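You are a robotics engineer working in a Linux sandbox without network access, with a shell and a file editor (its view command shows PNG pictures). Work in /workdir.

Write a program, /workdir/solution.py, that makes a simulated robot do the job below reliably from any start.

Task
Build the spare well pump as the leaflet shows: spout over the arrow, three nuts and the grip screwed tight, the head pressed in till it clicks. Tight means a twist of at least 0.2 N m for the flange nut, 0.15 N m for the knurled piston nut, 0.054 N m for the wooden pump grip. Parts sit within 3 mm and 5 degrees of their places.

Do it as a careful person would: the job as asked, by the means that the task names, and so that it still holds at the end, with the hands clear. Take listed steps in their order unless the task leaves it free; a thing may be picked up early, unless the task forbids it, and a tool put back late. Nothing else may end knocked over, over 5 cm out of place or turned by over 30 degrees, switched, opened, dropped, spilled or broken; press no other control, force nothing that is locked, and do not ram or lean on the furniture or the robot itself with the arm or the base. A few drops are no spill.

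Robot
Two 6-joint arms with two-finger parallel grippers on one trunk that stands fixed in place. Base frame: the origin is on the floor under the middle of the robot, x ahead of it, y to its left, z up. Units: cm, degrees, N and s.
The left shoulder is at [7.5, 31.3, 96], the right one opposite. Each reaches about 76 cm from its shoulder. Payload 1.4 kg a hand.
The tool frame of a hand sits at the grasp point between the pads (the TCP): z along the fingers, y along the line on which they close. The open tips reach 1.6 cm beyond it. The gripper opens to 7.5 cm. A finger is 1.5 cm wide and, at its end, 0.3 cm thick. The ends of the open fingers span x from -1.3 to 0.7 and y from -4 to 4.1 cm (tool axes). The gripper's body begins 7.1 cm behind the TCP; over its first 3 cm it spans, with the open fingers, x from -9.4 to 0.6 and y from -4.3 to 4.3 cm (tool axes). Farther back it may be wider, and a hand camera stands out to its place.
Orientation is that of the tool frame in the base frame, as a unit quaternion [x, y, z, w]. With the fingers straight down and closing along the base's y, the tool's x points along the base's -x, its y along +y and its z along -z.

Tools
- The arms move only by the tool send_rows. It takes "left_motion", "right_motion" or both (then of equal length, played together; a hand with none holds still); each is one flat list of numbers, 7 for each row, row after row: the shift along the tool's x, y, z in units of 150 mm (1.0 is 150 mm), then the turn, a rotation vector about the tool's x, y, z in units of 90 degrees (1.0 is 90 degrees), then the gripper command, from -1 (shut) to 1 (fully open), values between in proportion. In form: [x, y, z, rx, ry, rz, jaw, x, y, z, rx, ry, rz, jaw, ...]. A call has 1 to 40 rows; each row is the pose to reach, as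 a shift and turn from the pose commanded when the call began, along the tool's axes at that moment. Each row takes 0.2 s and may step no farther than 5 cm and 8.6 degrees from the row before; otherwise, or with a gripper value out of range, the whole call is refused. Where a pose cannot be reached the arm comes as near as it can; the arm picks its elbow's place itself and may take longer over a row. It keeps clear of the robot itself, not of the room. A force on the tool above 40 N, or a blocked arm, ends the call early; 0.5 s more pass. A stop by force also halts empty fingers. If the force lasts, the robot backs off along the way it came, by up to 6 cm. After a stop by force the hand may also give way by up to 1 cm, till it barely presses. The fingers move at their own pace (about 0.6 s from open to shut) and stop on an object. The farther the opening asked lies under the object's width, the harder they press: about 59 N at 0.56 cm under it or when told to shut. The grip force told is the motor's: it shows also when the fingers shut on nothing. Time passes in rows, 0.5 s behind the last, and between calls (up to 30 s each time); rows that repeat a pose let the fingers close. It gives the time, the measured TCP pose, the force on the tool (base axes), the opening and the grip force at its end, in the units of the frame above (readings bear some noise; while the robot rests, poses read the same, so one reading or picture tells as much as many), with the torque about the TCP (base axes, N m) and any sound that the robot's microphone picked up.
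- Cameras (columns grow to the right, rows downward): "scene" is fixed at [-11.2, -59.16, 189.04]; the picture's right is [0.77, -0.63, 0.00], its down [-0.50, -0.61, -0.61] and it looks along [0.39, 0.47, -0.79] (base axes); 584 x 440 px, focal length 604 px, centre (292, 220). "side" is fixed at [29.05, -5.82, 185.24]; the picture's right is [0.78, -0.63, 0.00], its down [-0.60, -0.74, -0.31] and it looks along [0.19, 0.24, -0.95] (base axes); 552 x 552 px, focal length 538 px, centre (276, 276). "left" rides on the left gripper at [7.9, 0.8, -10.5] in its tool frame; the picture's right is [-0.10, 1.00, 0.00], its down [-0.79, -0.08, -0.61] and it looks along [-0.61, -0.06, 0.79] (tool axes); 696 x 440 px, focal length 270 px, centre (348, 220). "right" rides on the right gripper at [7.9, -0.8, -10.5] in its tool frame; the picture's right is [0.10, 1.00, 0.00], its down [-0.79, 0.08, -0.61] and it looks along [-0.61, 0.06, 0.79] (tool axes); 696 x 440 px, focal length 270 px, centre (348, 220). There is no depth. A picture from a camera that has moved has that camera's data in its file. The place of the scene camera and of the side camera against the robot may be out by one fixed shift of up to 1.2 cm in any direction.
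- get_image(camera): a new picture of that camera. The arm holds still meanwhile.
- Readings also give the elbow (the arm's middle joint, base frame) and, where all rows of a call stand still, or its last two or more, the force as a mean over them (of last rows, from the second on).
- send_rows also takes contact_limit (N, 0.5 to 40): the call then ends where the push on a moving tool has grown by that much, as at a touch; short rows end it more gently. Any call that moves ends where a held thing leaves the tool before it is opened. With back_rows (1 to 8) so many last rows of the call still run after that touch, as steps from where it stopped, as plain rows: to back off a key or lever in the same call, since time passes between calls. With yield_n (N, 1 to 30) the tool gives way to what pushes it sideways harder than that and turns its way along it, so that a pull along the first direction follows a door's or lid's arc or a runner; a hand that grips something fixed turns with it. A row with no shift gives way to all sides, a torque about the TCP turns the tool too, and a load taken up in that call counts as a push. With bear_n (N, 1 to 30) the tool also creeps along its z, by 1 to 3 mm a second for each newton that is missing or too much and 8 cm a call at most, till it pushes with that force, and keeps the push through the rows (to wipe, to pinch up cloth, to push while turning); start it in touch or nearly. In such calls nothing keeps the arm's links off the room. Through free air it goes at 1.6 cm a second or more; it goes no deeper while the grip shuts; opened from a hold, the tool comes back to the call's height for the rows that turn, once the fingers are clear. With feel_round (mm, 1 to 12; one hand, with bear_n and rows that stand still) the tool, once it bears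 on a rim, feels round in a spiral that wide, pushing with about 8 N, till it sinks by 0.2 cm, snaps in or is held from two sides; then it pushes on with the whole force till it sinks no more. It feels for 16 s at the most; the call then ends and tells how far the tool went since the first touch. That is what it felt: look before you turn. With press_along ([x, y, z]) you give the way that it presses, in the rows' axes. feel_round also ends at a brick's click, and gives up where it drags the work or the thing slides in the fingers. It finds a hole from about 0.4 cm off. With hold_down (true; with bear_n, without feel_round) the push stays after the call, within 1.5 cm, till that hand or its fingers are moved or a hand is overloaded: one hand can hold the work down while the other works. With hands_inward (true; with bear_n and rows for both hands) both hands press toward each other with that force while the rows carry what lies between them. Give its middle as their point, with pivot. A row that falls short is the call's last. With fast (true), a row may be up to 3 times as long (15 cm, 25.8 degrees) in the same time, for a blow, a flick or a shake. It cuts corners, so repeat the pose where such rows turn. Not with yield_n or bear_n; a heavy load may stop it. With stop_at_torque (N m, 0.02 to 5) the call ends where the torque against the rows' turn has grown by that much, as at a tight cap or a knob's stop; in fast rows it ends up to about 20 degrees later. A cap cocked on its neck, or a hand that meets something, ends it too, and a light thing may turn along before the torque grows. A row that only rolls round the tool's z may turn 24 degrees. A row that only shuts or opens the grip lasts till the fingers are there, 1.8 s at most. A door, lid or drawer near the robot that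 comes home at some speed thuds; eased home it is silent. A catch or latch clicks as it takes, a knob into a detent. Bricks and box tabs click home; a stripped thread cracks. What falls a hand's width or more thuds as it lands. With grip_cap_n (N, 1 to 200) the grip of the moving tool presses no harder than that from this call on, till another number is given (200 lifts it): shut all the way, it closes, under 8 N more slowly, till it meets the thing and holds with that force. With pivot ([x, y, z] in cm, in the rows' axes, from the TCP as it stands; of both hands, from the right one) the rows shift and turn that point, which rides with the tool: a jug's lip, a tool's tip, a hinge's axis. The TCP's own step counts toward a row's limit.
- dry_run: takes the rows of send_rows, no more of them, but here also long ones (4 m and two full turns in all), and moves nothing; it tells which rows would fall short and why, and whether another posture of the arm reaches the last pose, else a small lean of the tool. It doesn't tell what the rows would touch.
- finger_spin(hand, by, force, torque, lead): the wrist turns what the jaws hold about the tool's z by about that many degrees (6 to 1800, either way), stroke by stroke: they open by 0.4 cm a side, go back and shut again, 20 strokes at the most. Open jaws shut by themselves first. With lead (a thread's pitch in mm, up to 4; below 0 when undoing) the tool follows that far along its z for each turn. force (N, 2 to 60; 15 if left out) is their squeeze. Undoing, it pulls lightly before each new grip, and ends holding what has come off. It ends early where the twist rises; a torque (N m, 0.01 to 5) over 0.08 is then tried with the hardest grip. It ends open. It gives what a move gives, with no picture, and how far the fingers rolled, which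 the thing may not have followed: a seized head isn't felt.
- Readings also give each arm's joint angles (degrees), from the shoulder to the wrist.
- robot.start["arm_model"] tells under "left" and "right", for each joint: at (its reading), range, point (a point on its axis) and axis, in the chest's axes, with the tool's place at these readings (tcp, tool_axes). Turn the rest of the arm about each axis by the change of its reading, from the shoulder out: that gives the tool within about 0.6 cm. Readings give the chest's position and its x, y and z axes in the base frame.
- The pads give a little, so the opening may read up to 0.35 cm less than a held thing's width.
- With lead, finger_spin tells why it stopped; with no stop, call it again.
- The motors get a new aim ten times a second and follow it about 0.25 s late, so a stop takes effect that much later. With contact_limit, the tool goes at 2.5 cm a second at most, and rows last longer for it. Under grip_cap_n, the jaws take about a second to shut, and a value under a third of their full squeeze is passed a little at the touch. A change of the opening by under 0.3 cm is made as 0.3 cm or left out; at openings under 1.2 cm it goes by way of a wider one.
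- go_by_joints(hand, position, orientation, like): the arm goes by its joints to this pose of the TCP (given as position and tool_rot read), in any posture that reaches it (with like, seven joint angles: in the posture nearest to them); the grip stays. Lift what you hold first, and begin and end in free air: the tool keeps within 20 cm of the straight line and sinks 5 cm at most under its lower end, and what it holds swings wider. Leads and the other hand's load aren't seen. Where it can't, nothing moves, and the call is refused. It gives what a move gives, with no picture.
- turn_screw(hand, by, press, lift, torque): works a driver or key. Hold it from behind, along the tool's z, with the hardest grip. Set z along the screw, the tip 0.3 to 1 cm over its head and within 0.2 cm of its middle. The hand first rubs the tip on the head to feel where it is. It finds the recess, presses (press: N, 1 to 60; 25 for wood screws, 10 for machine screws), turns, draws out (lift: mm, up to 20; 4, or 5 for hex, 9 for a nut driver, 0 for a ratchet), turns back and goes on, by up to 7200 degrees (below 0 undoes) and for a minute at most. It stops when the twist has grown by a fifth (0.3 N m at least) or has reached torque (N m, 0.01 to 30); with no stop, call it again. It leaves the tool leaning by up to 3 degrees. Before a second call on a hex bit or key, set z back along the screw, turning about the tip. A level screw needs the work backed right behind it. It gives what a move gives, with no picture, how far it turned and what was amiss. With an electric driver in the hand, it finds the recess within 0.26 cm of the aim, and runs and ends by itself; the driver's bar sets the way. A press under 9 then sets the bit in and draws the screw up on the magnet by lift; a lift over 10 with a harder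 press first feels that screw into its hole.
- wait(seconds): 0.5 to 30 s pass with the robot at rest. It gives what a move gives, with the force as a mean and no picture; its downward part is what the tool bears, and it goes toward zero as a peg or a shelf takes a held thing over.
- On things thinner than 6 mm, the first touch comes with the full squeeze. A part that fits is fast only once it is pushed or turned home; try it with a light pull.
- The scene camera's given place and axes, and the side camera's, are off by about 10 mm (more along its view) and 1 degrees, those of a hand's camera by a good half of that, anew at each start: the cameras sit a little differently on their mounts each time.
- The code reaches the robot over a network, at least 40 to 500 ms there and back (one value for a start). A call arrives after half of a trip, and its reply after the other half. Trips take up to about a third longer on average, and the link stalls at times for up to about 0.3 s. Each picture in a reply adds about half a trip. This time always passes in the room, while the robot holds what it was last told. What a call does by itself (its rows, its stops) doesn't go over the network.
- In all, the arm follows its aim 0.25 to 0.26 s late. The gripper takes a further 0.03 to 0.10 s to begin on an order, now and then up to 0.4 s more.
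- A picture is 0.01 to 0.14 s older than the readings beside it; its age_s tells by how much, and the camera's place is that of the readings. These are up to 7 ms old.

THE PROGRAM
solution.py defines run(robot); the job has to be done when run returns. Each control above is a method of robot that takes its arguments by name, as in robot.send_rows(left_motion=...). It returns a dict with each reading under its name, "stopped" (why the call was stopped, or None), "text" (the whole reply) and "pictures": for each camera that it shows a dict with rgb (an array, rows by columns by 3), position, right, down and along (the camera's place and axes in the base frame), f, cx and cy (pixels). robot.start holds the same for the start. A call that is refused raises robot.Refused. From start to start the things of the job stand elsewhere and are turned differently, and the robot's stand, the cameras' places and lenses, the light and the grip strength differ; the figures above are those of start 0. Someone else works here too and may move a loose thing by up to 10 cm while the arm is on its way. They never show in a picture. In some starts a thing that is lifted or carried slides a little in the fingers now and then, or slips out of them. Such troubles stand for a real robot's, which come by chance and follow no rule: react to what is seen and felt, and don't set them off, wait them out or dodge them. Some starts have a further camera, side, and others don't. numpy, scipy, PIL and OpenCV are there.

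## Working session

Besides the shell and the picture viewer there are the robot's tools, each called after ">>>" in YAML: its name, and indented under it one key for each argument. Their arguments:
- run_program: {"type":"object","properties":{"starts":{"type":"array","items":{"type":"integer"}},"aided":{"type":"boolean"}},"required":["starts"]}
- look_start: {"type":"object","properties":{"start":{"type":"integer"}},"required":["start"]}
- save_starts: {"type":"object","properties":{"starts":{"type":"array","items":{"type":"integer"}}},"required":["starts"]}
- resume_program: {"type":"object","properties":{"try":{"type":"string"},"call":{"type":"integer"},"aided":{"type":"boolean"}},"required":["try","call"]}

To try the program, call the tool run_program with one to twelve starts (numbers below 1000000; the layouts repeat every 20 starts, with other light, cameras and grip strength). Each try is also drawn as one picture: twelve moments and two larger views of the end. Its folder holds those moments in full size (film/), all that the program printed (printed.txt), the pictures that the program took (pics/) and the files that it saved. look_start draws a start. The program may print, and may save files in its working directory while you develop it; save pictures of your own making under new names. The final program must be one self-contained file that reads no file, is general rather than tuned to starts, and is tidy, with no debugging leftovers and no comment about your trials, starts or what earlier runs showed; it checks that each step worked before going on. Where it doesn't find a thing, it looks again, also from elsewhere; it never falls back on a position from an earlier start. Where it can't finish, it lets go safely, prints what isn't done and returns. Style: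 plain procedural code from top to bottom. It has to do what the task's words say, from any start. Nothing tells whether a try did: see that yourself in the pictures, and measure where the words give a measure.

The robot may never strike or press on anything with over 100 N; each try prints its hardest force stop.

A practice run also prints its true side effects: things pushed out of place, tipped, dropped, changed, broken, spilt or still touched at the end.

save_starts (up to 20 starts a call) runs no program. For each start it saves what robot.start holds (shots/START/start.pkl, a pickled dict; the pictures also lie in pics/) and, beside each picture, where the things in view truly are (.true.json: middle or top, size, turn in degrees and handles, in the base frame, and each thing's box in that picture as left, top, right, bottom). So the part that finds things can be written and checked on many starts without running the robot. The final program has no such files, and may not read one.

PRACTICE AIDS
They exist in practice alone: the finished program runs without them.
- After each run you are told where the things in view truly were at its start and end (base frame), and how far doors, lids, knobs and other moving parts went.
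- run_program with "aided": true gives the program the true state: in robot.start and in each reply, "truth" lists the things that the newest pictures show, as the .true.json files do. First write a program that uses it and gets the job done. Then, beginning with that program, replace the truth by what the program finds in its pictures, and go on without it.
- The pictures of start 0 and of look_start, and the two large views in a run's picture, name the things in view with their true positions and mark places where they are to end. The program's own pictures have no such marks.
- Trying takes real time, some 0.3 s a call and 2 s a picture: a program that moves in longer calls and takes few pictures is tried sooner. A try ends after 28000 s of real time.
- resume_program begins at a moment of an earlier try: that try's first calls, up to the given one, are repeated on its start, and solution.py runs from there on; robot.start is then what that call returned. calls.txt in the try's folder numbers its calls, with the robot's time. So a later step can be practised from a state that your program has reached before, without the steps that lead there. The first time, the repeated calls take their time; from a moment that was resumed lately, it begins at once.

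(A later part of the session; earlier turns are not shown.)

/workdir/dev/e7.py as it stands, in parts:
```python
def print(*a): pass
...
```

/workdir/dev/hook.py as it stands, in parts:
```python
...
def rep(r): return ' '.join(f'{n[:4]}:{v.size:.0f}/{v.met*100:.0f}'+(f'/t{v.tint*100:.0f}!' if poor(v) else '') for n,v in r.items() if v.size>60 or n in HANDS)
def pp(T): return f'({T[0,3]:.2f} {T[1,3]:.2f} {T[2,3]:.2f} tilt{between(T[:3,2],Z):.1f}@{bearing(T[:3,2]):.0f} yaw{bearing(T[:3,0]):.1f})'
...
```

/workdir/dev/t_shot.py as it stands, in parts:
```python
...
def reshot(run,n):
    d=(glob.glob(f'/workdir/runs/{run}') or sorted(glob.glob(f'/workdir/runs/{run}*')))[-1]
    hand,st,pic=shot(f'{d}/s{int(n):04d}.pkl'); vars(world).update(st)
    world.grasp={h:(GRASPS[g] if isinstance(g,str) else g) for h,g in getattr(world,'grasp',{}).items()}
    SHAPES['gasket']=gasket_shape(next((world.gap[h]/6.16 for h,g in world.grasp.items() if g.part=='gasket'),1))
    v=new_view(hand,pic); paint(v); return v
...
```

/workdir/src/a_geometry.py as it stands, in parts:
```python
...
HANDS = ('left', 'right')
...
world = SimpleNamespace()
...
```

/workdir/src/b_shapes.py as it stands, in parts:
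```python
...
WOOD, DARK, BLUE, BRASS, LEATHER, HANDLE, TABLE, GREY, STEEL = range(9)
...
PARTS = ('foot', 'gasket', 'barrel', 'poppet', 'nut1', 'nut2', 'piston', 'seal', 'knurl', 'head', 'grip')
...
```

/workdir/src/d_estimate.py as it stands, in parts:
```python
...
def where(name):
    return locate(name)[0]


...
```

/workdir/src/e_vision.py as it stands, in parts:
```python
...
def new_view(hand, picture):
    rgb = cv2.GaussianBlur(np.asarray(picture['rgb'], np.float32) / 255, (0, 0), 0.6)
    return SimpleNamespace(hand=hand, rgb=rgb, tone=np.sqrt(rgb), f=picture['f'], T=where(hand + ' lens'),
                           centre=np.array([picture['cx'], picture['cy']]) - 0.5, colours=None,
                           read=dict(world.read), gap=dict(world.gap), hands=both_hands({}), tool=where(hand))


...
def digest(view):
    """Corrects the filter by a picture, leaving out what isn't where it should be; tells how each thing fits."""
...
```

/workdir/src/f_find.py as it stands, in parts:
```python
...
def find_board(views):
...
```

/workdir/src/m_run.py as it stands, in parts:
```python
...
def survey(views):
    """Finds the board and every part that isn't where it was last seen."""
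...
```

```bash
cd /workdir; ls; wc -l src/*.py; cat mk.sh; cat dev/mall.sh; cat dev/hook.py
```

```text
__pycache__
dev
lg.sh
lg2.sh
mk.sh
pics
runs
shots
solution.py
src
start0
v
   192 src/a_geometry.py
    77 src/b_shapes.py
    67 src/c_arm.py
   132 src/d_estimate.py
   279 src/e_vision.py
   264 src/f_find.py
   109 src/g_plan.py
   176 src/h_move.py
   597 src/i_handle.py
   143 src/j_screw.py
   138 src/k_foot.py
   272 src/l_steps.py
   222 src/m_run.py
  2668 total
#!/bin/bash
cd /workdir; cat src/[a-z]*.py dev/hook.py dev/$1.py > solution.py; python -m py_compile solution.py
#!/bin/bash
cd /workdir/dev; export OMP_NUM_THREADS=1
(timeout 570 python mock.py 0 1 2 3 4 5 6 7 8 9 $@ > /tmp/m0.txt 2>&1 & timeout 570 python mock.py 10 11 12 13 14 15 16 17 18 19 $@ > /tmp/m1.txt 2>&1; wait); cat /tmp/m0.txt /tmp/m1.txt


# ================= dev hooks
import pickle, os, time, json
np.set_printoptions(precision=2, suppress=True, linewidth=200)
DEV = SimpleNamespace(calls=0, log=None, truth=None, n=0, save=True, t0=time.time(), cap=4800, fails=99)
TN={'pump foot':'foot','rubber gasket':'gasket','brass poppet':'poppet','pump barrel':'barrel','pump piston':'piston','leather seal':'seal','flange nut':'nut','knurled piston nut':'knurl','pump head':'head','wooden pump grip':'grip','pump board':'board'}
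def L(*a):
    if DEV.log is None: DEV.log = open('log.txt', 'w')
    print(*a, file=DEV.log, flush=True)
def P(*a):
    print(*a); L(*a)
def extra(r):
    return [l for l in r['text'].split('\n') if l.strip() and not l.startswith(('t:', 'left_', 'right_', 'chest', 'left joints allow', 'right joints allow', 'stops so far', 'stopped in'))]
def hp(T):
    return f'({T[0,3]:.2f} {T[1,3]:.2f} {T[2,3]:.2f} h{heading_of(T):.1f} p{between(T[:3,2],-Z):.1f} r{np.degrees(np.arcsin(T[2,1])):.1f})'
class Rob:
    def __init__(s, r): s.r = r; s.start = r.start; s.Refused = r.Refused
    def __getattr__(s, n):
        f = getattr(s.r, n)
        def g(**k):
            DEV.calls += 1
            if time.time() - DEV.t0 > DEV.cap: P('dev: real-time cap'); raise Stop()
            r = f(**k); DEV.last = r
            if 'truth' in r and r['truth']: DEV.truth = r['truth']
            if n == 'get_image': DEV.pic = r['pictures'][k['camera']]
            return r
        return g
_send = send
def send(legs, **o):
    try: d = _send(legs, **o)
    except Trouble as e:
        r = world.reply; L(f"#{DEV.calls} SLIP", e, r['stopped'], extra(r), *[f"{h[0]} {hp(where(h))} g{r[h+'_finger_gap']}/{r[h+'_grip_force']}" for h in legs]); raise
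    r = world.reply
    for h, rows in legs.items():
        e = world.read[h] @ inverse(rows[-1][0])
        L(f"#{DEV.calls} t{r['t']:.0f} {h[0]} n{len(rows)} {hp(where(h))} lag{world.read[h][:3,3]-rows[-1][0][:3,3]} {step_of(e)[3:].round(1)} F{r[h+'_force']} T{r[h+'_wrist_torque']} g{r[h+'_finger_gap']}/{r[h+'_grip_force']}", o or '', r['stopped'] or '', extra(r) or '')
    return d
def draw(view, k=2):
    im = cv2.resize((view.rgb[:,:,::-1]**0.8*255).astype(np.uint8), None, fx=k, fy=k, interpolation=cv2.INTER_CUBIC)
    bodies = scene_bodies({})
    for (body,T),(idx,o) in zip(bodies, visible_edges(view,bodies,bodies)):
        if body is CARRIAGE or not len(idx): continue
        for u in trace(view,body,T,idx).pixels: cv2.circle(im,tuple(((u+0.5)*k-0.5).round().astype(int)),1,(0,255,0),-1)
    return im[::-1,::-1].copy()
def rep(r): return ' '.join(f'{n[:4]}:{v.size:.0f}/{v.met*100:.0f}'+(f'/t{v.tint*100:.0f}!' if poor(v) else '') for n,v in r.items() if v.size>60 or n in HANDS)
def pp(T): return f'({T[0,3]:.2f} {T[1,3]:.2f} {T[2,3]:.2f} tilt{between(T[:3,2],Z):.1f}@{bearing(T[:3,2]):.0f} yaw{bearing(T[:3,0]):.1f})'
_look = look
def look(hand):
    before = where(hand); bh = {n: where(n) for h in HANDS for n in carried(h)[:1] if n in SEATS}
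    v = _look(hand)
    L(f'#{DEV.calls} look {hand[0]} dT{step_of(inverse(before)@where(hand))}', rep(v.report), '|', *[f'{n} d{where(n)[:3,3]-T[:3,3]} off{where(n)[:3,3]-entry(n)} tilt{between(where(n)[:3,2],Z):.1f}' for n,T in bh.items()])
    if DEV.save: cv2.imwrite(f'o{DEV.calls:04d}.jpg', draw(v))
    return v
def truth(*names):
    for t in DEV.truth or ():
        if TN.get(t['name']) in names or not names: P('   truth', {k: v for k, v in t.items() if k not in ('box', 'size')})
def checkpoint(tag):
    d = dict(vars(world)); d.pop('robot'); d['calls'] = DEV.calls
    pickle.dump(d, open(f'ck_{tag}.pkl', 'wb')); P(f"== {tag} call {DEV.calls} t {world.reply['t']:.0f} real {time.time()-DEV.t0:.0f}")
def restore(robot, path):
    d = pickle.load(open('/workdir/runs/' + path, 'rb')); DEV.calls = d.pop('calls'); vars(world).update(d); world.robot = Rob(robot); note(robot.start); world.grasp = getattr(world, 'grasp', {})
def snap(cam):
    world.robot.get_image(camera=cam)
_picture = picture
def picture(hand):
    d = dict(vars(world)); d.pop('robot'); d['reply'] = {k: v for k, v in d['reply'].items() if k != 'pictures'}
    d.pop('views', None); d.pop('done', None)
    state = pickle.dumps(d)
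    v = _picture(hand)
    if DEV.save:
        pic = dict(DEV.pic); pic['rgb'] = cv2.imencode('.png', np.asarray(pic['rgb']), [cv2.IMWRITE_PNG_COMPRESSION, 1])[1]
        pickle.dump((hand, state, pic), open(f's{DEV.calls:04d}.pkl', 'wb'))
    return v
def rel(n, b='foot'): P(n, 'on', b, pp(inverse(where(b)) @ where(n)))

def _logged(name, fmt):
    f = globals()[name]
    def g(*a, **k):
        L(f'>> {name}', fmt(*a)); return f(*a, **k)
    globals()[name] = g
_logged('reach', lambda h, k, hold: f'{h} {k} {hp(where(GRASPS[k].part) @ hold)}')
_logged('drag', lambda k, w, h, hold: f'{k} {w} {h} foot {pp(where("foot"))} guess {pp(dragged(where("foot"), k, w)[-1])}')
_logged('find_foot', lambda h, g, s: f'guess {pp(g)}')
_logged('begin_strokes', lambda h, j: f'{h} {j.key} {j.first} {j.last} p{between(j.hold[:3,2],-Z):.0f}')
_logged('set_down', lambda h, *a: f'{h} {world.grasp[h].part}')
_logged('park', lambda h, *a: h)
_logged('watch', lambda h, *a: h)
_logged('examine', lambda n: n)
_logged('enter', lambda h, n, *a: f'{h} {n}')
_logged('sinks', lambda h, n, hd, d: f'{h} {n} {d}')
_hs = hard_stroke
def hard_stroke(h, j, e):
    v = _hs(h, j, e); L(f'>> felt {h} {j.key} {v:.2f}'); return v
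_tg = twist_grip
def twist_grip(h, o):
    v = _tg(h, o); L(f'>> felt {h} grip {v:.2f}'); return v
_nd = nudged
def nudged(v, n, s):
    r = _nd(v, n, s)
    if r: L('>> nudged', r)
    return r
_logged('free_hands', lambda: '')
_logged('search', lambda n, v: n)
_logged('expect', lambda n, *v: n + ' ' + ' '.join(f'{x.report[n].size:.0f}/{x.report[n].met:.2f}/{x.report[n].tint:.2f}' for x in v if n in x.report))
_logged('lay', lambda n, T: f'{n} {pp(T)}')
_logged('seat', lambda n, d, *a: f'{n} {d:.2f}')
_survey = survey
def survey(views):
    _survey(views)
    for n in PARTS:
        if n in world.frames: L('   ', n, pp(where(n)), world.frames[n].parent, world.misses[n] or '')
    checkpoint(f'survey{world.surveys}')
def _step(i, step):
    f = step.action
    def g():
        L(f'>>>> {step.label}')
        try: f()
        except Exception as e:
            import traceback; L('!!!!', repr(e), [x.name for x in traceback.extract_tb(e.__traceback__) if x.name != 'g'])
            if isinstance(e, Trouble) and world.failures[step.label] + 1 >= DEV.fails: P('dev: stop after', repr(e)); raise Stop()
            raise
        if step.part in SEATS: L('   ', step.part, f'depth {depth_of(step.part):.2f}', pp(inverse(where('foot')) @ where(step.part)))
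        checkpoint(f's{i}', i)
        if i == DEV.stop: raise Stop()
    step.action = g
class Stop(Exception): pass
DEV.stop = 99
for _i, _s in enumerate(STEPS): _step(_i, _s)
def checkpoint(tag, i=None):
    d = dict(vars(world)); d.pop('robot'); d['calls'] = DEV.calls
    d['reply'] = {k: v for k, v in d['reply'].items() if k != 'pictures'}
    d['done'] = [STEPS.index(s) for s in world.done] + ([i] if i is not None else [])
    d['grasp'] = {h: [k for k in GRASPS if GRASPS[k] is g][0] for h, g in world.grasp.items()}
    pickle.dump(d, open(f'ck_{tag}.pkl', 'wb')); L(f"== {tag} call {DEV.calls} t {world.reply['t']:.0f} real {time.time()-DEV.t0:.0f}")
def restore(robot, path):
    d = pickle.load(open('/workdir/runs/' + path, 'rb')); DEV.calls = d.pop('calls'); vars(world).update(d); world.robot = Rob(robot); note(robot.start)
    world.racks = getattr(world, 'racks', None) or {n: T for n, (b, T) in zip(('gasket', 'grip'), world.fixtures)}; world.track = getattr(world, 'track', [])
    world.done = [STEPS[i] for i in world.done]; world.grasp = {h: GRASPS[k] for h, k in world.grasp.items()}
_run = run
def full(robot, stop=99, resume=None):
    global begin
    DEV.stop = stop
    if resume:
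        begin = lambda r: restore(robot, resume)
    try: _run(Rob(robot))
    except Stop: pass
    print(f"t {world.reply['t']:.0f} calls {DEV.calls} real {time.time()-DEV.t0:.0f}")
```

```bash
cd /workdir; diff -r v/src_old_14 src
```

```text
diff -r v/src_old_14/c_arm.py src/c_arm.py
53c53
<     """For many tool poses, points along the forearm and the wrist."""
---
>     """For many tool poses, five points along the forearm, and the middle of the motor that swings the wrist."""
60c60,61
<     return np.stack([joint + share * (bend - joint) for share in (0, 0.25, 0.5, 0.75, 1)], 1)
---
>     motor = centre + 5.3 * (Z * np.sin(tilt) - out * np.cos(tilt))
>     return np.stack([joint + share * (bend - joint) for share in (0, 0.25, 0.5, 0.75, 1)] + [motor], 1)
diff -r v/src_old_14/d_estimate.py src/d_estimate.py
17c17
<     world.frames, world.read, world.gap, world.wood, world.covered = {}, {}, {}, {}, set()
---
>     world.frames, world.read, world.gap, world.wood, world.tints, world.covered = {}, {}, {}, {}, {}, set()
18a19
>         world.wood[hand], world.tints[hand] = np.float32((0.15, -0.3, -0.3)), []
diff -r v/src_old_14/f_find.py src/f_find.py
31,35c31,32
< def paint(view):
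<     """Gives each pixel its chances of being of each colour, with the board's wood as the reference.
< 
<     Where the light is so bright that red is at its limit, the true red may be any higher.
<     """
---
> def measure_wood(view, logs, glaring):
>     """Notes the board's colour as this camera shows it; a tint that glares or is unlike the usual one is passed over."""
42,43d38
<     logs, glaring = np.log(view.rgb + 0.02), view.rgb[..., 0] > 0.96
<     logs = np.stack([logs[..., 0] - logs[..., 1], logs[..., 2] - logs[..., 1], logs[..., 1]], -1)
46c41
<         tones = logs[pixels]
---
>         tones, glare, tints = logs[pixels], glaring[pixels], world.tints[view.hand]
48,52c43,61
<         order = np.argsort(np.abs(tones[:, 2] - light) + 0.4 * glaring[pixels])
<         wood = np.float32([*np.median(tones[order[:len(tones) // 20 + 20], :2], 0), light])
<         if view.hand not in world.wood or norm((wood - world.wood[view.hand])[:2]) < 0.08:
<             world.wood[view.hand] = wood
<     logs -= world.wood.get(view.hand, np.float32((0.15, -0.3, -0.3)))
---
>         chosen = np.argsort(np.abs(tones[:, 2] - light) + 0.4 * glare)[:len(tones) // 20 + 20]
>         tint, glares = np.median(tones[chosen, :2], 0), glare[chosen].mean() > 0.4
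>         if len(points) > 500 and not glares:
>             tints.append(tint)
>         usual = np.median(tints, 0) if tints else world.wood[view.hand][:2]
>         if glares or len(points) > 500 or norm(tint - usual) < 0.08:
>             world.wood[view.hand] = np.float32([*(usual if glares or norm(tint - usual) > 0.08 else tint), light])
> 
> 
> def paint(view):
>     """Gives each pixel its chances of being of each colour, with the board's wood as the reference.
> 
>     Where the light is so bright that red, or red and green, are at their limit, they may truly be any higher.
>     """
>     logs, glaring = np.log(view.rgb + 0.02), view.rgb[..., 0] > 0.96
>     blinding = glaring & (view.rgb[..., 1] > 0.96) & (view.rgb[..., 2] < 0.93)
>     logs = np.stack([logs[..., 0] - logs[..., 1], logs[..., 2] - logs[..., 1], logs[..., 1]], -1)
>     measure_wood(view, logs, glaring)
>     logs -= world.wood[view.hand]
57c66
<         r = np.where(glaring, np.maximum(r, 0), r)
---
>         r, b = np.where(glaring, np.maximum(r, 0), r), np.where(blinding, np.minimum(b, 0), b)
diff -r v/src_old_14/g_plan.py src/g_plan.py
10,13c10,13
<                  + [(-4.4, 0, -12, 3.2), (-4.4, 0, -16.6, 3.6), (-8.5, 0, -16.6, 4.2), (0.5, 0, -11, 1.0),
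<                     (3, 0, -11, 0.8), (5.5, 0, -11, 0.8), (8.5, 0.8, -11.2, 1.6)])
< # The radius of a forearm, and the further room that the robot keeps between it and the other arm.
< FOREARM, ELBOW_ROOM = 4.5, 3.0
---
>                  + [(-4.4, 0, -12, 3.2), (-4.4, 0, -16.6, 3.8), (0.5, 0, -11, 1.0), (3, 0, -11, 0.8), (5.5, 0, -11, 0.8),
>                     (8.5, 0.8, -11.2, 1.6)])
> # The radii of the wrist's motor and of a forearm, and the further room that the robot keeps round a forearm.
> MOTOR, FOREARM, ELBOW_ROOM = 4.3, 4.5, 3.0
21c21
<     radii = np.r_[0.7 * np.clip(-(points[:, 2] + 1) / 5, 0, 1), BALLS[:, 3], np.full(5, FOREARM)]
---
>     radii = np.r_[0.7 * np.clip(-(points[:, 2] + 1) / 5, 0, 1), BALLS[:, 3], np.full(5, FOREARM), MOTOR]
diff -r v/src_old_14/h_move.py src/h_move.py
73a74,75
>         if norm(step[:3]) > 2.2:
>             raise Trouble(f'the {hand} arm is held up')
diff -r v/src_old_14/i_handle.py src/i_handle.py
13c13
<               ('neck', 'piston', (0, 0, 13.05), 0.78, 1.2, 200), ('shank', 'piston', (0, 0, 10.0), 0.78, 0.95, 7),
---
>               ('neck', 'piston', (0, 0, 13.05), 0.78, 0.92, 200), ('shank', 'piston', (0, 0, 10.0), 0.78, 0.95, 7),
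84c84,87
<     """The hand and the hold that suit best at the pose T, and by rate(hand, holds) for what comes after, or None."""
---
>     """The hand and the hold that suit best at the pose T, and by rate(hand, holds) for what comes after, or None.
> 
>     Holds that are like one that has failed count for less.
>     """
92a96,97
>             for tried in world.tried:
>                 scores *= 1 - 0.4 * (np.abs((T @ holds[good] - tried)[:, :3] * (1, 1, 1, 0.25)).max((1, 2)) < 0.6)
179a185
>     world.tried.append(where(GRASPS[key].part) @ hold)
183a190
>     world.tried.pop()
diff -r v/src_old_14/j_screw.py src/j_screw.py
25a26,27
>         if key == 'neck':
>             free = np.minimum(free, clearance(hand, poses, job.gap, [(SHAPES['grip'], where('grip'))]) - 0.2)
31c33
<             if room.max() > 0.2 and score > best[0]:
---
>             if room.max() > (0.02 if key == 'neck' else 0.2) and score > best[0]:
diff -r v/src_old_14/l_steps.py src/l_steps.py
210,212c210,215
<     other = OTHER[hand]
<     go(hand, held_at('grip', heading, -0.3 - max(depth_of('grip'), SEATS['grip'].rest)), step=0.15)
<     look_at_seat(hand, 'grip')
---
>     def bear_on(depth):
>         go(hand, held_at('grip', heading, -0.3 - max(depth_of('grip'), depth)), step=0.15)
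>         look_at_seat(hand, 'grip')
>         return entry('grip')
> 
>     other, place, felt = OTHER[hand], bear_on(SEATS['grip'].rest), []
221a225,228
>             if norm((entry('grip') - place)[:2]) > 0.5:
>                 withdraw(other)
>                 place = bear_on(SEATS['grip'].rest)
>                 begin_strokes(other, job)
223c230
<         twist = twist_grip(hand, other)
---
>         felt.append(twist_grip(hand, other))
225,227c232,233
<         go(hand, held_at('grip', heading, -SEATS['grip'].home - 0.3), step=0.2)
<         look_at_seat(hand, 'grip')
<         if twist > 0.1 and depth_of('grip') > SEATS['grip'].home - 0.15:
---
>         place = bear_on(SEATS['grip'].home)
>         if (felt[-1] > 0.1 or sum(twist > 0.07 for twist in felt) > 1) and depth_of('grip') > SEATS['grip'].home - 0.15:
diff -r v/src_old_14/m_run.py src/m_run.py
182c182
<     world.racks, world.track, world.seen, world.doubtful = {}, [], {}, set()
---
>     world.racks, world.track, world.tried, world.seen, world.doubtful = {}, [], [], {}, set()
209c209
<             if world.failures[step.label] > 7:
---
>             if world.failures[step.label] > 7 or world.reply['t'] > 3600:
```

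```bash
cd /workdir/dev; cat t_shot.py; cat t_find.py | head -60; cat t_k.py | head -60
```

```text
exec(open('/workdir/dev/off.py').read())
def reshot(run,n):
    d=(glob.glob(f'/workdir/runs/{run}') or sorted(glob.glob(f'/workdir/runs/{run}*')))[-1]
    hand,st,pic=shot(f'{d}/s{int(n):04d}.pkl'); vars(world).update(st)
    world.grasp={h:(GRASPS[g] if isinstance(g,str) else g) for h,g in getattr(world,'grasp',{}).items()}
    SHAPES['gasket']=gasket_shape(next((world.gap[h]/6.16 for h,g in world.grasp.items() if g.part=='gasket'),1))
    v=new_view(hand,pic); paint(v); return v
def nextshot(run,n):
    hand,st,pic=shot(f'/workdir/runs/{run}/s{int(n):04d}.pkl')
    for h in HANDS: note_pose(h,st['read'][h])
    world.gap=st['gap']; v=new_view(hand,pic); paint(v); return v
def shots(run,a,b): return [n for n in sorted(int(f[-8:-4]) for f in glob.glob(f'/workdir/runs/{run}/s0*.pkl')) if a<=n<=b]
if __name__=='__main__':
  ims=[]
  for n in sys.argv[2:]:
    v=reshot(sys.argv[1],n); t0=time.time(); r=digest(v); print(n,f'{time.time()-t0:.1f}s',rep(r))
    for h,g in world.grasp.items(): print('   ',h,g.part,'tilt',round(between(where(g.part)[:3,2],Z),1),apply(world.frames[g.part].T,g.point)-g.pads)
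    ims.append(draw(v)[100:700,400:1000])
  cv2.imwrite('/workdir/v/a.png',np.hstack(ims))
from off import *
from lay import layout
out={}
for d in sorted(glob.glob('../runs/009_*')+glob.glob('../runs/007_*')):
    s=int(d.split('start')[1])
    if len(sys.argv)>1 and str(s) not in sys.argv: continue
    L=pickle.load(open(d+'/log.pkl','rb'))
    st=L[-1][1] if L[-1][0]=='start' else pickle.load(open(f'../shots/{s}/start.pkl','rb'))
    L=[l for l in L if l[0]!='start']; t0=time.time()
    begin(SimpleNamespace(start=st)); TP=truth_poses(layout(s%20)); V=[]
    for tag,r,last in L:
        h=list(r['pictures'])[0]
        for k in HANDS: note_pose(k,read_pose(last,k)); world.gap[k]=last[k+'_finger_gap']
        v=new_view(h,r['pictures'][h]); paint(v); v.raw=r['pictures'][h]['rgb']
        V.append(v)
    t1=time.time(); survey(V); R=digest_again(V); t2=t3=time.time()
    B=TP['board'][0]@inverse(where('board')); txt=''
    for n in PARTS:
        if n not in world.frames: txt+=f' {n}:MISSING'; continue
        T=B@where(n); mid=MID[n.rstrip('12')]
        e=min(norm(apply(T,mid)-apply(TP[m][0],mid)) for m in TP if m.rstrip('12')==n.rstrip('12'))
        txt+=f' {n[:3]} {e:.2f}'+(f'/t{between(T[:3,2],Z):.0f}v{TP[n][1]}' if TP[n][1]>3 or between(T[:3,2],Z)>2 else '')+(f'/y{wrap(bearing(T[:3,0])-bearing(TP[n][0][:3,0])):.0f}' if n in('foot','barrel') else '')
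    print(s,f'{t1-t0:.0f}+{t2-t1:.0f}+{t3-t2:.0f}s',txt); print('     poor:',[(i,n,round(float(x.met),2),round(float(x.tint),2)) for i,r in enumerate(R) for n,x in r.items() if poor(x)])
    print('     lens',*[step_of(inverse(LENS[h])@world.frames[h+' lens'].T) for h in HANDS],'fingers',np.array([r[v.hand].met for v,r in zip(V,R)]))
    out[s]=([dict(hand=v.hand,raw=v.raw,T=v.T,read=v.read[v.hand],gap=v.gap[v.hand],lens=world.frames[v.hand+' lens'].T.copy(),met=np.mean([x.met for x in r.values()])) for v,r in zip(V,R)],{n:where(n) for n in world.frames if n in SHAPES})
    if len(sys.argv)>1:
        for i,v in enumerate(V): cv2.imwrite(f'../v/b{i}.png',draw(v))

exec(open('/workdir/dev/t_shot.py').read().split("if __name__")[0])
for run,n,heads in (('064_start213',877,(-90,-70,-50,-30,-20,-10)),('063_start204',0,(-85,-20,-10,-5)),('063_start219',0,(-85,-20,-10,-5)),('063_start207',0,(-90,-20))):
    if not n:
        import re
        L_=open(f'/workdir/runs/{run}/log.txt').read(); i=L_.index('begin_strokes left neck'); n=int(re.search(r'#(\d+) look l',L_[i:]).group(1))
    v=reshot(run,n); digest(v)
    print(run,n,'foot',pp(where('foot')),'grip',pp(where('grip')),'head',pp(where('head')),'right',hp(where('right')))
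    job=SimpleNamespace(key='neck',hold=hold_on('neck',0,92),gap=2.18)
    for h in heads:
        T=stroke_pose(job,h); m,r=hand_balls('left',T[None],2.18); m=m[0]; out=[]
        for name in ('barrel','head','grip'):
            d=distance(m,[(SHAPES[name],where(name))],8.5)-r; i=d.argmin(); out.append(f'{name} {apply(inverse(T),m[i]).round(1)} {d[i]:.2f}')
        d=distance_to_hand(m,'right',where('right'))-r; i=d.argmin(); out.append(f'right {apply(inverse(T),m[i]).round(1)} {d[i]:.2f}')
        print('   ',h,*out)
```

```bash
cd /workdir; cat src/f_find.py
```

```text
# ---------------------------------------------------------------- finding things by their colours

# Against the board's colour, in logarithms: mean and spread of red/green, blue/green and green; correlation; weight.
PALETTE = ((WOOD, 0.00, 0.00, -0.05, 0.029, 0.038, 0.30, -0.26, 4.0),
           (TABLE, 0.12, -0.06, -0.49, 0.038, 0.054, 0.30, -0.48, 3.0),
           (DARK, 0.01, 0.08, -1.30, 0.070, 0.096, 0.45, -0.63, 0.4),
           (DARK, -0.12, 0.23, -1.00, 0.037, 0.039, 0.48, -0.29, 0.85),
           (BLUE, -0.24, 0.46, -0.92, 0.106, 0.114, 0.45, -0.85, 0.12),
           (BLUE, -0.54, 0.68, -0.85, 0.160, 0.090, 0.45, -0.85, 0.84),
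           (BRASS, 0.22, -0.88, -0.79, 0.084, 0.431, 0.40, -0.77, 0.49),
           (BRASS, 0.13, -0.70, -0.49, 0.049, 0.182, 0.40, -0.57, 0.35),
           (BRASS, -0.02, -0.27, 0.09, 0.071, 0.277, 0.30, -0.69, 0.12),
           (LEATHER, 0.31, -0.17, -1.12, 0.101, 0.109, 0.42, -0.61, 1.0),
           (HANDLE, 0.26, -0.23, -0.73, 0.060, 0.111, 0.35, -0.71, 1.0),
           (STEEL, -0.09, 0.18, 0.10, 0.040, 0.050, 0.20, -0.40, 1.0))
# For each part: its main colour, a point deep inside that colour, and the radius of its base.
MARKS = {'foot': (DARK, (4, 7, 1.4), 6.0), 'gasket': (DARK, (0, 3.8, 0.15), 4.0), 'barrel': (BLUE, (0, 0, 4), 3.0),
         'poppet': (BRASS, (0, 0, 1.7), 0.9), 'nut1': (DARK, (0, 0, 0.8), 0.8), 'nut2': (DARK, (0, 0, 0.8), 0.8),
         'piston': (BRASS, (0, 0, 0.7), 2.05), 'seal': (LEATHER, (0, 0, 0.7), 2.15), 'knurl': (BRASS, (0, 0, 1.3), 1.2),
         'head': (BLUE, (0, 0, 0.8), 2.1), 'grip': (HANDLE, (0, 0, 2.77), 1.0)}
# The tilts at which a part may come to rest when it has fallen.
TOPPLED = {'gasket': (0,), 'poppet': (68, 125), 'nut1': (45, 90, 180), 'nut2': (45, 90, 180), 'piston': (96,),
           'seal': (90,), 'knurl': (90,), 'head': (90, 148, 180), 'grip': (86,)}


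def grid(xs, ys, z):
    return level(np.stack(np.meshgrid(xs, ys, indexing='ij'), -1).reshape(-1, 2), z)


def measure_wood(view, logs, glaring):
    """Notes the board's colour as this camera shows it; a tint that glares or is unlike the usual one is passed over."""
    if 'board' in world.frames:
        points, rank = apply(where('board'), grid(np.arange(-14, 15), np.arange(-40, 41), 0)), 65
    else:
        points, rank = grid(np.arange(32, 70), np.arange(-30, 45), BOARD_TOP), 75
    points = points[in_picture(view, points)]
    points = points[~hidden(view.T[:3, 3], points, view.hands + obstacles())]
    if len(points) > 40:
        pixels = sample(logs, project(view, points)[0])
        tones, glare, tints = logs[pixels], glaring[pixels], world.tints[view.hand]
        light = np.percentile(tones[:, 2], rank)
        chosen = np.argsort(np.abs(tones[:, 2] - light) + 0.4 * glare)[:len(tones) // 20 + 20]
        tint, glares = np.median(tones[chosen, :2], 0), glare[chosen].mean() > 0.4
        if len(points) > 500 and not glares:
            tints.append(tint)
        usual = np.median(tints, 0) if tints else world.wood[view.hand][:2]
        if glares or len(points) > 500 or norm(tint - usual) < 0.08:
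            world.wood[view.hand] = np.float32([*(usual if glares or norm(tint - usual) > 0.08 else tint), light])


def paint(view):
    """Gives each pixel its chances of being of each colour, with the board's wood as the reference.

    Where the light is so bright that red, or red and green, are at their limit, they may truly be any higher.
    """
    logs, glaring = np.log(view.rgb + 0.02), view.rgb[..., 0] > 0.96
    blinding = glaring & (view.rgb[..., 1] > 0.96) & (view.rgb[..., 2] < 0.93)
    logs = np.stack([logs[..., 0] - logs[..., 1], logs[..., 2] - logs[..., 1], logs[..., 1]], -1)
    measure_wood(view, logs, glaring)
    logs -= world.wood[view.hand]
    view.colours = np.zeros(logs.shape[:2] + (9,), np.float32)
    view.colours[..., STEEL] = 0.02
    for colour, *mean, red, blue, green, link, weight in PALETTE:
        r, b, g = np.moveaxis((logs - np.float32(mean)) / np.float32((red, blue, green)), -1, 0)
        r, b = np.where(glaring, np.maximum(r, 0), r), np.where(blinding, np.minimum(b, 0), b)
        away = ((r * r - 2 * link * r * b + b * b) / (1 - link ** 2) + g * g).clip(max=60)
        view.colours[..., colour] += np.exp(-0.5 * away) * (weight / (15.75 * red * blue * green * (1 - link ** 2) ** 0.5))
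    view.colours /= view.colours.sum(-1, keepdims=True)
    view.colours[..., GREY] = view.colours[..., DARK] + view.colours[..., STEEL]


def uncovered(view, bodies):
    """A picture that is 0 where the bodies are and 1 elsewhere."""
    free = np.ones(view.rgb.shape[:2], np.uint8)
    for body, T in bodies:
        for solid in body.solids:
            pixels, depth = project(view, apply(T, solid.corners))
            if depth.max() > 2 and solid.colour not in (WOOD, STEEL):
                cv2.fillConvexPoly(free, cv2.convexHull(np.rint(pixels).astype(np.int32)), 0)
    free = cv2.erode(free, np.ones((3, 3)))
    free[[0, -1]] = free[:, [0, -1]] = 0
    return free.astype(np.float32)


def find_board(views):
    xs, ys = np.arange(15.0, 95), np.arange(-70.0, 85)
    plan, best = np.zeros((len(xs), len(ys)), np.float32), (300 * len(views), None)
    for view in views:
        pixels = sample(view.rgb, project(view, grid(xs, ys, BOARD_TOP))[0])
        plan += ((2 * view.colours[..., WOOD] - 1) * uncovered(view, view.hands))[pixels].reshape(plan.shape)
    for angle in range(-24, 25, 4):
        cells = apply(turn(Z, -angle), grid(np.arange(-25, 26), np.arange(-46, 47), 0))
        pattern = ((np.abs(cells[:, 0]) < 16) & (np.abs(cells[:, 1]) < 42)).reshape(51, 93).astype(np.float32)
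        _, score, _, (j, i) = cv2.minMaxLoc(cv2.matchTemplate(plan, pattern, cv2.TM_CCORR))
        if score > best[0]:
            best = (score, shift(xs[i + 25], ys[j + 46], BOARD_TOP) @ turn(Z, angle))
    if best[1] is None:
        raise Trouble('the board is not to be seen')
    set_frame('board', None, best[1], (3, 3, 0.01, 0.02, 0.02, 3))


def inside_board(points):
    """How far points lie inside the board's edge, seen from above."""
    local = apply(inverse(where('board')), points)
    return np.minimum(16 - np.abs(local[..., 0]), 42 - np.abs(local[..., 1]))


def ground(points):
    return np.where(inside_board(points) > 0, BOARD_TOP, TABLE_TOP) if 'board' in world.frames else BOARD_TOP


def grounded(name, T):
    """A pose of a part, raised so far that its lowest point is at the height 0."""
    return shift(z=-min(apply(T, solid.corners)[:, 2].min() for solid in SHAPES[name].solids)) @ T


def rests(name, step):
    """The ways a part may lie on a level top at the height 0, with headings at every step."""
    tilts = [np.eye(4)]
    if name in world.frames or name in ('piston', 'knurl'):
        tilts += [turn(Y, tilt) for tilt in TOPPLED.get(name, ())] + [turn(X, 28)] * (name == 'grip')
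    tilts = [grounded(name, T) for T in tilts]
    if name == 'gasket':
        tilts[0] = shift(z=0.8)
    ways = [turn(Z, heading) @ T for T in tilts for heading in range(0, 360, 6 if name == 'piston' else step)
            if heading == 0 or abs(T[2, 2]) < 0.99 or name in ('foot', 'gasket', 'barrel', 'grip')]
    if name == 'seal':
        ways += [turn(Z, bearing(where('board')[:3, 0]) + heading) @ shift(z=1) @ turn(Y, 28) for heading in range(0, 360, 90)]
    return ways


def stable(name, way, spots):
    """Tells at which spots a part can rest in this way: the seal leans outward over the board's edge, and only there."""
    inside = inside_board(spots)
    if name != 'seal' or abs(way[2, 2]) < 0.5:
        return np.ones(len(spots), bool)
    if abs(way[2, 2]) > 0.99:
        return (inside > 0) | (inside < -1.9)
    return (inside < 0) & (inside > -2.4) & (inside_board(spots + way[:3, 2]) < inside - 0.3)


def match(body, T, moves, masked_views, slack):
    """For each move of a shape, how well its colours begin at its outline, give or take some slack."""
    total, count = np.zeros(len(moves)), np.full(len(moves), 4.0)
    for view, mask in masked_views:
        index, outline = facing_edges(view, body, T)
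        index = index[outline & (body.colour[index] != STEEL)]
        edge, eye = trace(view, body, T, index[::len(index) // 70 + 1]), view.T[:3, 3]
        outward = unit(edge.rows[:, :3]) * (slack + 1.6 * edge.depth / view.f)[:, None]
        outer = ~hidden(eye, eye + 2 * (edge.points + outward - eye), [(body, T)])
        inside, outside = (sample(mask, project(view, (edge.points + side * outward)[outer] + moves[:, None])[0])
                           for side in (-1, 1))
        seen, colours = mask[inside] * mask[outside], (edge.colour[outer],)
        total += ((view.colours[inside + colours] - view.colours[outside + colours]) * seen).sum(1)
        count += seen.sum(1)
    return total / count


def find_lens(hand, views):
    """Finds roughly how a camera sits on its mount, from where its own fingers show."""
    axes = LENS[hand][:3, :3]
    moves = np.vstack([grid(*[np.arange(-1.8, 1.8, 0.12)] * 2, depth) for depth in np.arange(-2.4, 2.5, 0.4)])
    scores = -0.01 * ((moves / (0.5, 0.5, 0.8)) ** 2).sum(1)
    for view in views:
        for side, finger in FINGERS.items():
            scores += match(finger, view.tool @ shift(y=side * view.gap[hand] / 2), moves @ (view.tool[:3, :3] @ axes).T,
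                            [(view, uncovered(view, []))], 0.03)
    rows = (where(hand)[:3, :3] @ axes).T @ point_rows(hand, where(hand)[:3, 3], hand + ' lens')
    learn(rows, moves[scores.argmax()], (0.07, 0.07, 0.3))


def on_wood(spot, radius, masked_views):
    """The share of a ring round a spot that shows the board or the table."""
    ring = spot + circle(radius, 0)
    ring[:, 2] = ground(ring)
    wooden, count = 0.5, 1.0
    for view, mask in masked_views:
        pixels = sample(mask, project(view, ring)[0])
        wooden += view.colours[pixels][:, [WOOD, TABLE]].sum(1) @ mask[pixels]
        count += mask[pixels].sum()
    return wooden / count


def detour(name, T):
    """What it counts against a find that it is far from where the part was last seen, or far off the board."""
    if name not in world.seen:
        return 0.0
    return 0.004 * norm((T - world.seen[name])[:2, 3]) - 0.005 * min(inside_board(T[:3, 3]), 0)


def scan(name, views, masks, near=None):
    """Likely poses of a part on the board or the table, or near a point, as (score, pose), by the match of its outline."""
    colour, core, base = MARKS[name]
    spacing = 0.8 if base >= 3 else 0.35
    spots = apply(where('board'), grid(np.arange(-22, 24, spacing), np.arange(-60, 60, spacing), 0))
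    spots = spots[inside_board(spots) > (-2 if base >= 3 else -20)]
    spots = spots[distance(spots, [(LEAFLET, where('board') @ shift(x=1))]) > 0]
    if near is not None:
        spots = spots[norm((spots - near)[:, :2]) < 5 + base]
    found, heights = [], {}
    for way in rests(name, 15 if name in LARGE_PARTS else 24):
        heights.setdefault(round(apply(way, core)[2], 1), []).append(shift(*-apply(way, core)) @ way)
    for height, ways in heights.items():
        spots[:, 2] = ground(spots) + height
        body = DISC if name == 'piston' and ways[0][2, 2] > 0.5 else SHAPES[name]
        pixels = [sample(view.rgb, project(view, spots)[0]) for view in views]
        seen = np.array([mask[p] for mask, p in zip(masks, pixels)])
        votes = sum(view.colours[p + (colour,)] * s for view, p, s in zip(views, pixels, seen)) / (seen.sum(0) + 0.3)
        left = np.nonzero(votes > 0.4)[0]
        for _ in range(20):
            if not len(left):
                break
            near = norm(spots[left] - spots[left[votes[left].argmax()]]) < 3 + base
            group, left = left[near], left[~near]
            middle = spots[group].mean(0)
            order = np.argsort([norm(view.T[:3, 3] - middle) / (s[group].mean() + 0.01) for view, s in zip(views, seen)])
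            best = [(views[i], masks[i]) for i in order[:3]]
            if len(group) * spacing ** 2 < 0.15 * base ** 2 or base < 3 and on_wood(middle, base + 1.5, best) < 0.3:
                continue
            for way in ways:
                scores = match(body, shift(*middle) @ way, spots[group] - middle, best, 0.5 * spacing - 0.1)
                scores -= ~stable(name, way, spots[group])
                found.append((scores.max(), shift(*spots[group[scores.argmax()]]) @ way, body, best))
    found.sort(key=lambda entry: detour(name, entry[1]) - entry[0])
    moves, finer, tilts = spacing * grid(np.linspace(-1, 1, 7), np.linspace(-1, 1, 7), 0), [], Counter()
    for _, T, body, best in found:
        tilts[round(T[2, 2], 1)] += 1
        if tilts[round(T[2, 2], 1)] > (10 if name in world.frames else 8):
            continue
        for angle in np.arange(-6, 7, 1.5) if norm(apply(T, body.at - core)[:, :2] - T[:2, 3]).max() > 4 else (0,):
            turned = turn(Z, angle, apply(T, core)) @ T
            scores = match(body, turned, moves, best, 0.08) - ~stable(name, T, apply(T, core) + moves)
            finer.append((scores.max(), shift(*moves[scores.argmax()]) @ turned))
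    return finer


def lay(name, T):
    """Enters a part that was found lying at about this pose."""
    tilt = 0.2 if T[2, 2] > 0.99 else 5 if name == 'seal' else 3
    set_frame(name, None, T, np.zeros(6))
    loosen(name, (0.4, 0.4, 0.3 if name == 'gasket' else 0.03 + 0.03 * tilt, tilt, tilt, 6), shift(*apply(T, MARKS[name][1])))


def masks_for(names, views):
    away = names + [rider for name in names for rider in carried(name)]
    parts = [(SHAPES[name], where(name)) for name in world.frames if name in SHAPES and name not in away]
    return [uncovered(view, parts + view.hands) for view in views]


def search(names, views):
    """Finds those of the named parts that the views show, the likeliest one first, and tells which they are.

    A place where a part has just failed to fit counts for less.
    """
    masks = masks_for(names, views)
    entries = [(score - detour(name, T) - 0.15 * (name in world.frames and norm((T - where(name))[:3, 3]) < 1), name, T)
               for name in names for score, T in scan(name, views, masks) if score > 0.35]
    found = {}
    for _, name, T in sorted(entries, key=lambda entry: -entry[0]):
        if name not in found and distance(apply(T, [MARKS[name][1]]), found.values())[0] > 0.5:
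            lay(name, T)
            found[name] = SHAPES[name], T
    return list(found)
```

```bash
cd /workdir/dev; export OMP_NUM_THREADS=1; cat > t_215.py <<'E'
exec(open('/workdir/dev/t_shot.py').read().split("def nextshot")[0].replace("v=new_view(hand,pic)","fix(); v=new_view(hand,pic)"))
KEEP={}
def fix():
    world.tried=[]
    if 'w' not in KEEP: KEEP['w']={h:np.float32((0.15,-0.3,-0.3)) for h in HANDS}; KEEP['t']={h:[] for h in HANDS}
    world.wood=KEEP['w']; world.tints=KEEP['t']
import re
ns=sorted(int(f[-8:-4]) for f in glob.glob('/workdir/runs/064_start215/s0*.pkl'))
print(ns[:40])
V=[]
for n in ns[:8]:
    v=reshot('064_start215',n); V.append(v); print(n,v.hand,world.wood[v.hand],len(world.tints[v.hand]), (v.colours[...,WOOD]>0.5).mean())
try:
    find_board(V); print(pp(where('board')))
except Trouble as e: print(e)
t0=time.time()
try:
    survey(V); print({n:pp(where(n)) for n in PARTS if n in world.frames}, time.time()-t0)
except Trouble as e: print(e)
for n in ns[8:]:
    if n>365: break
    if n<330 and n%5: continue
    v=reshot('064_start215',n); r=digest(v); print(n,v.hand,world.wood[v.hand],len(world.tints[v.hand]),rep(r))
E
timeout 400 python t_215.py
```

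```text
[4, 6, 8, 10, 13, 15, 17, 19, 22, 24, 26, 28, 31, 33, 35, 37, 40, 42, 44, 46, 49, 51, 53, 55, 58, 60, 62, 64, 67, 69, 71, 73, 76, 78, 80, 82, 85, 87, 89, 91]
4 left [ 0.21 -0.31  0.02] 1 0.18853187042842215
6 left [ 0.15 -0.29 -0.03] 2 0.20519527168234064
8 left [ 0.16 -0.29 -0.03] 3 0.20472831765935215
10 left [ 0.17 -0.29 -0.03] 4 0.19231648380355276
13 right [ 0.2  -0.31  0.02] 1 0.167244644723093
15 right [ 0.18 -0.32  0.01] 2 0.2004440961337513
17 right [ 0.17 -0.29  0.01] 3 0.17099007314524556
19 right [ 0.14 -0.28 -0.  ] 4 0.13067202194357366
(61.00 18.00 73.20 tilt0.0@0 yaw0.0)Traceback (most recent call last):
  File "/workdir/dev/t_215.py", line 18, in <module>
    survey(V); print({n:pp(where(n)) for n in PARTS if n in world.frames}, time.time()-t0)
    ~~~~~~^^^
  File "sol", line 2608, in survey
AttributeError: 'types.SimpleNamespace' object has no attribute 'done'
```

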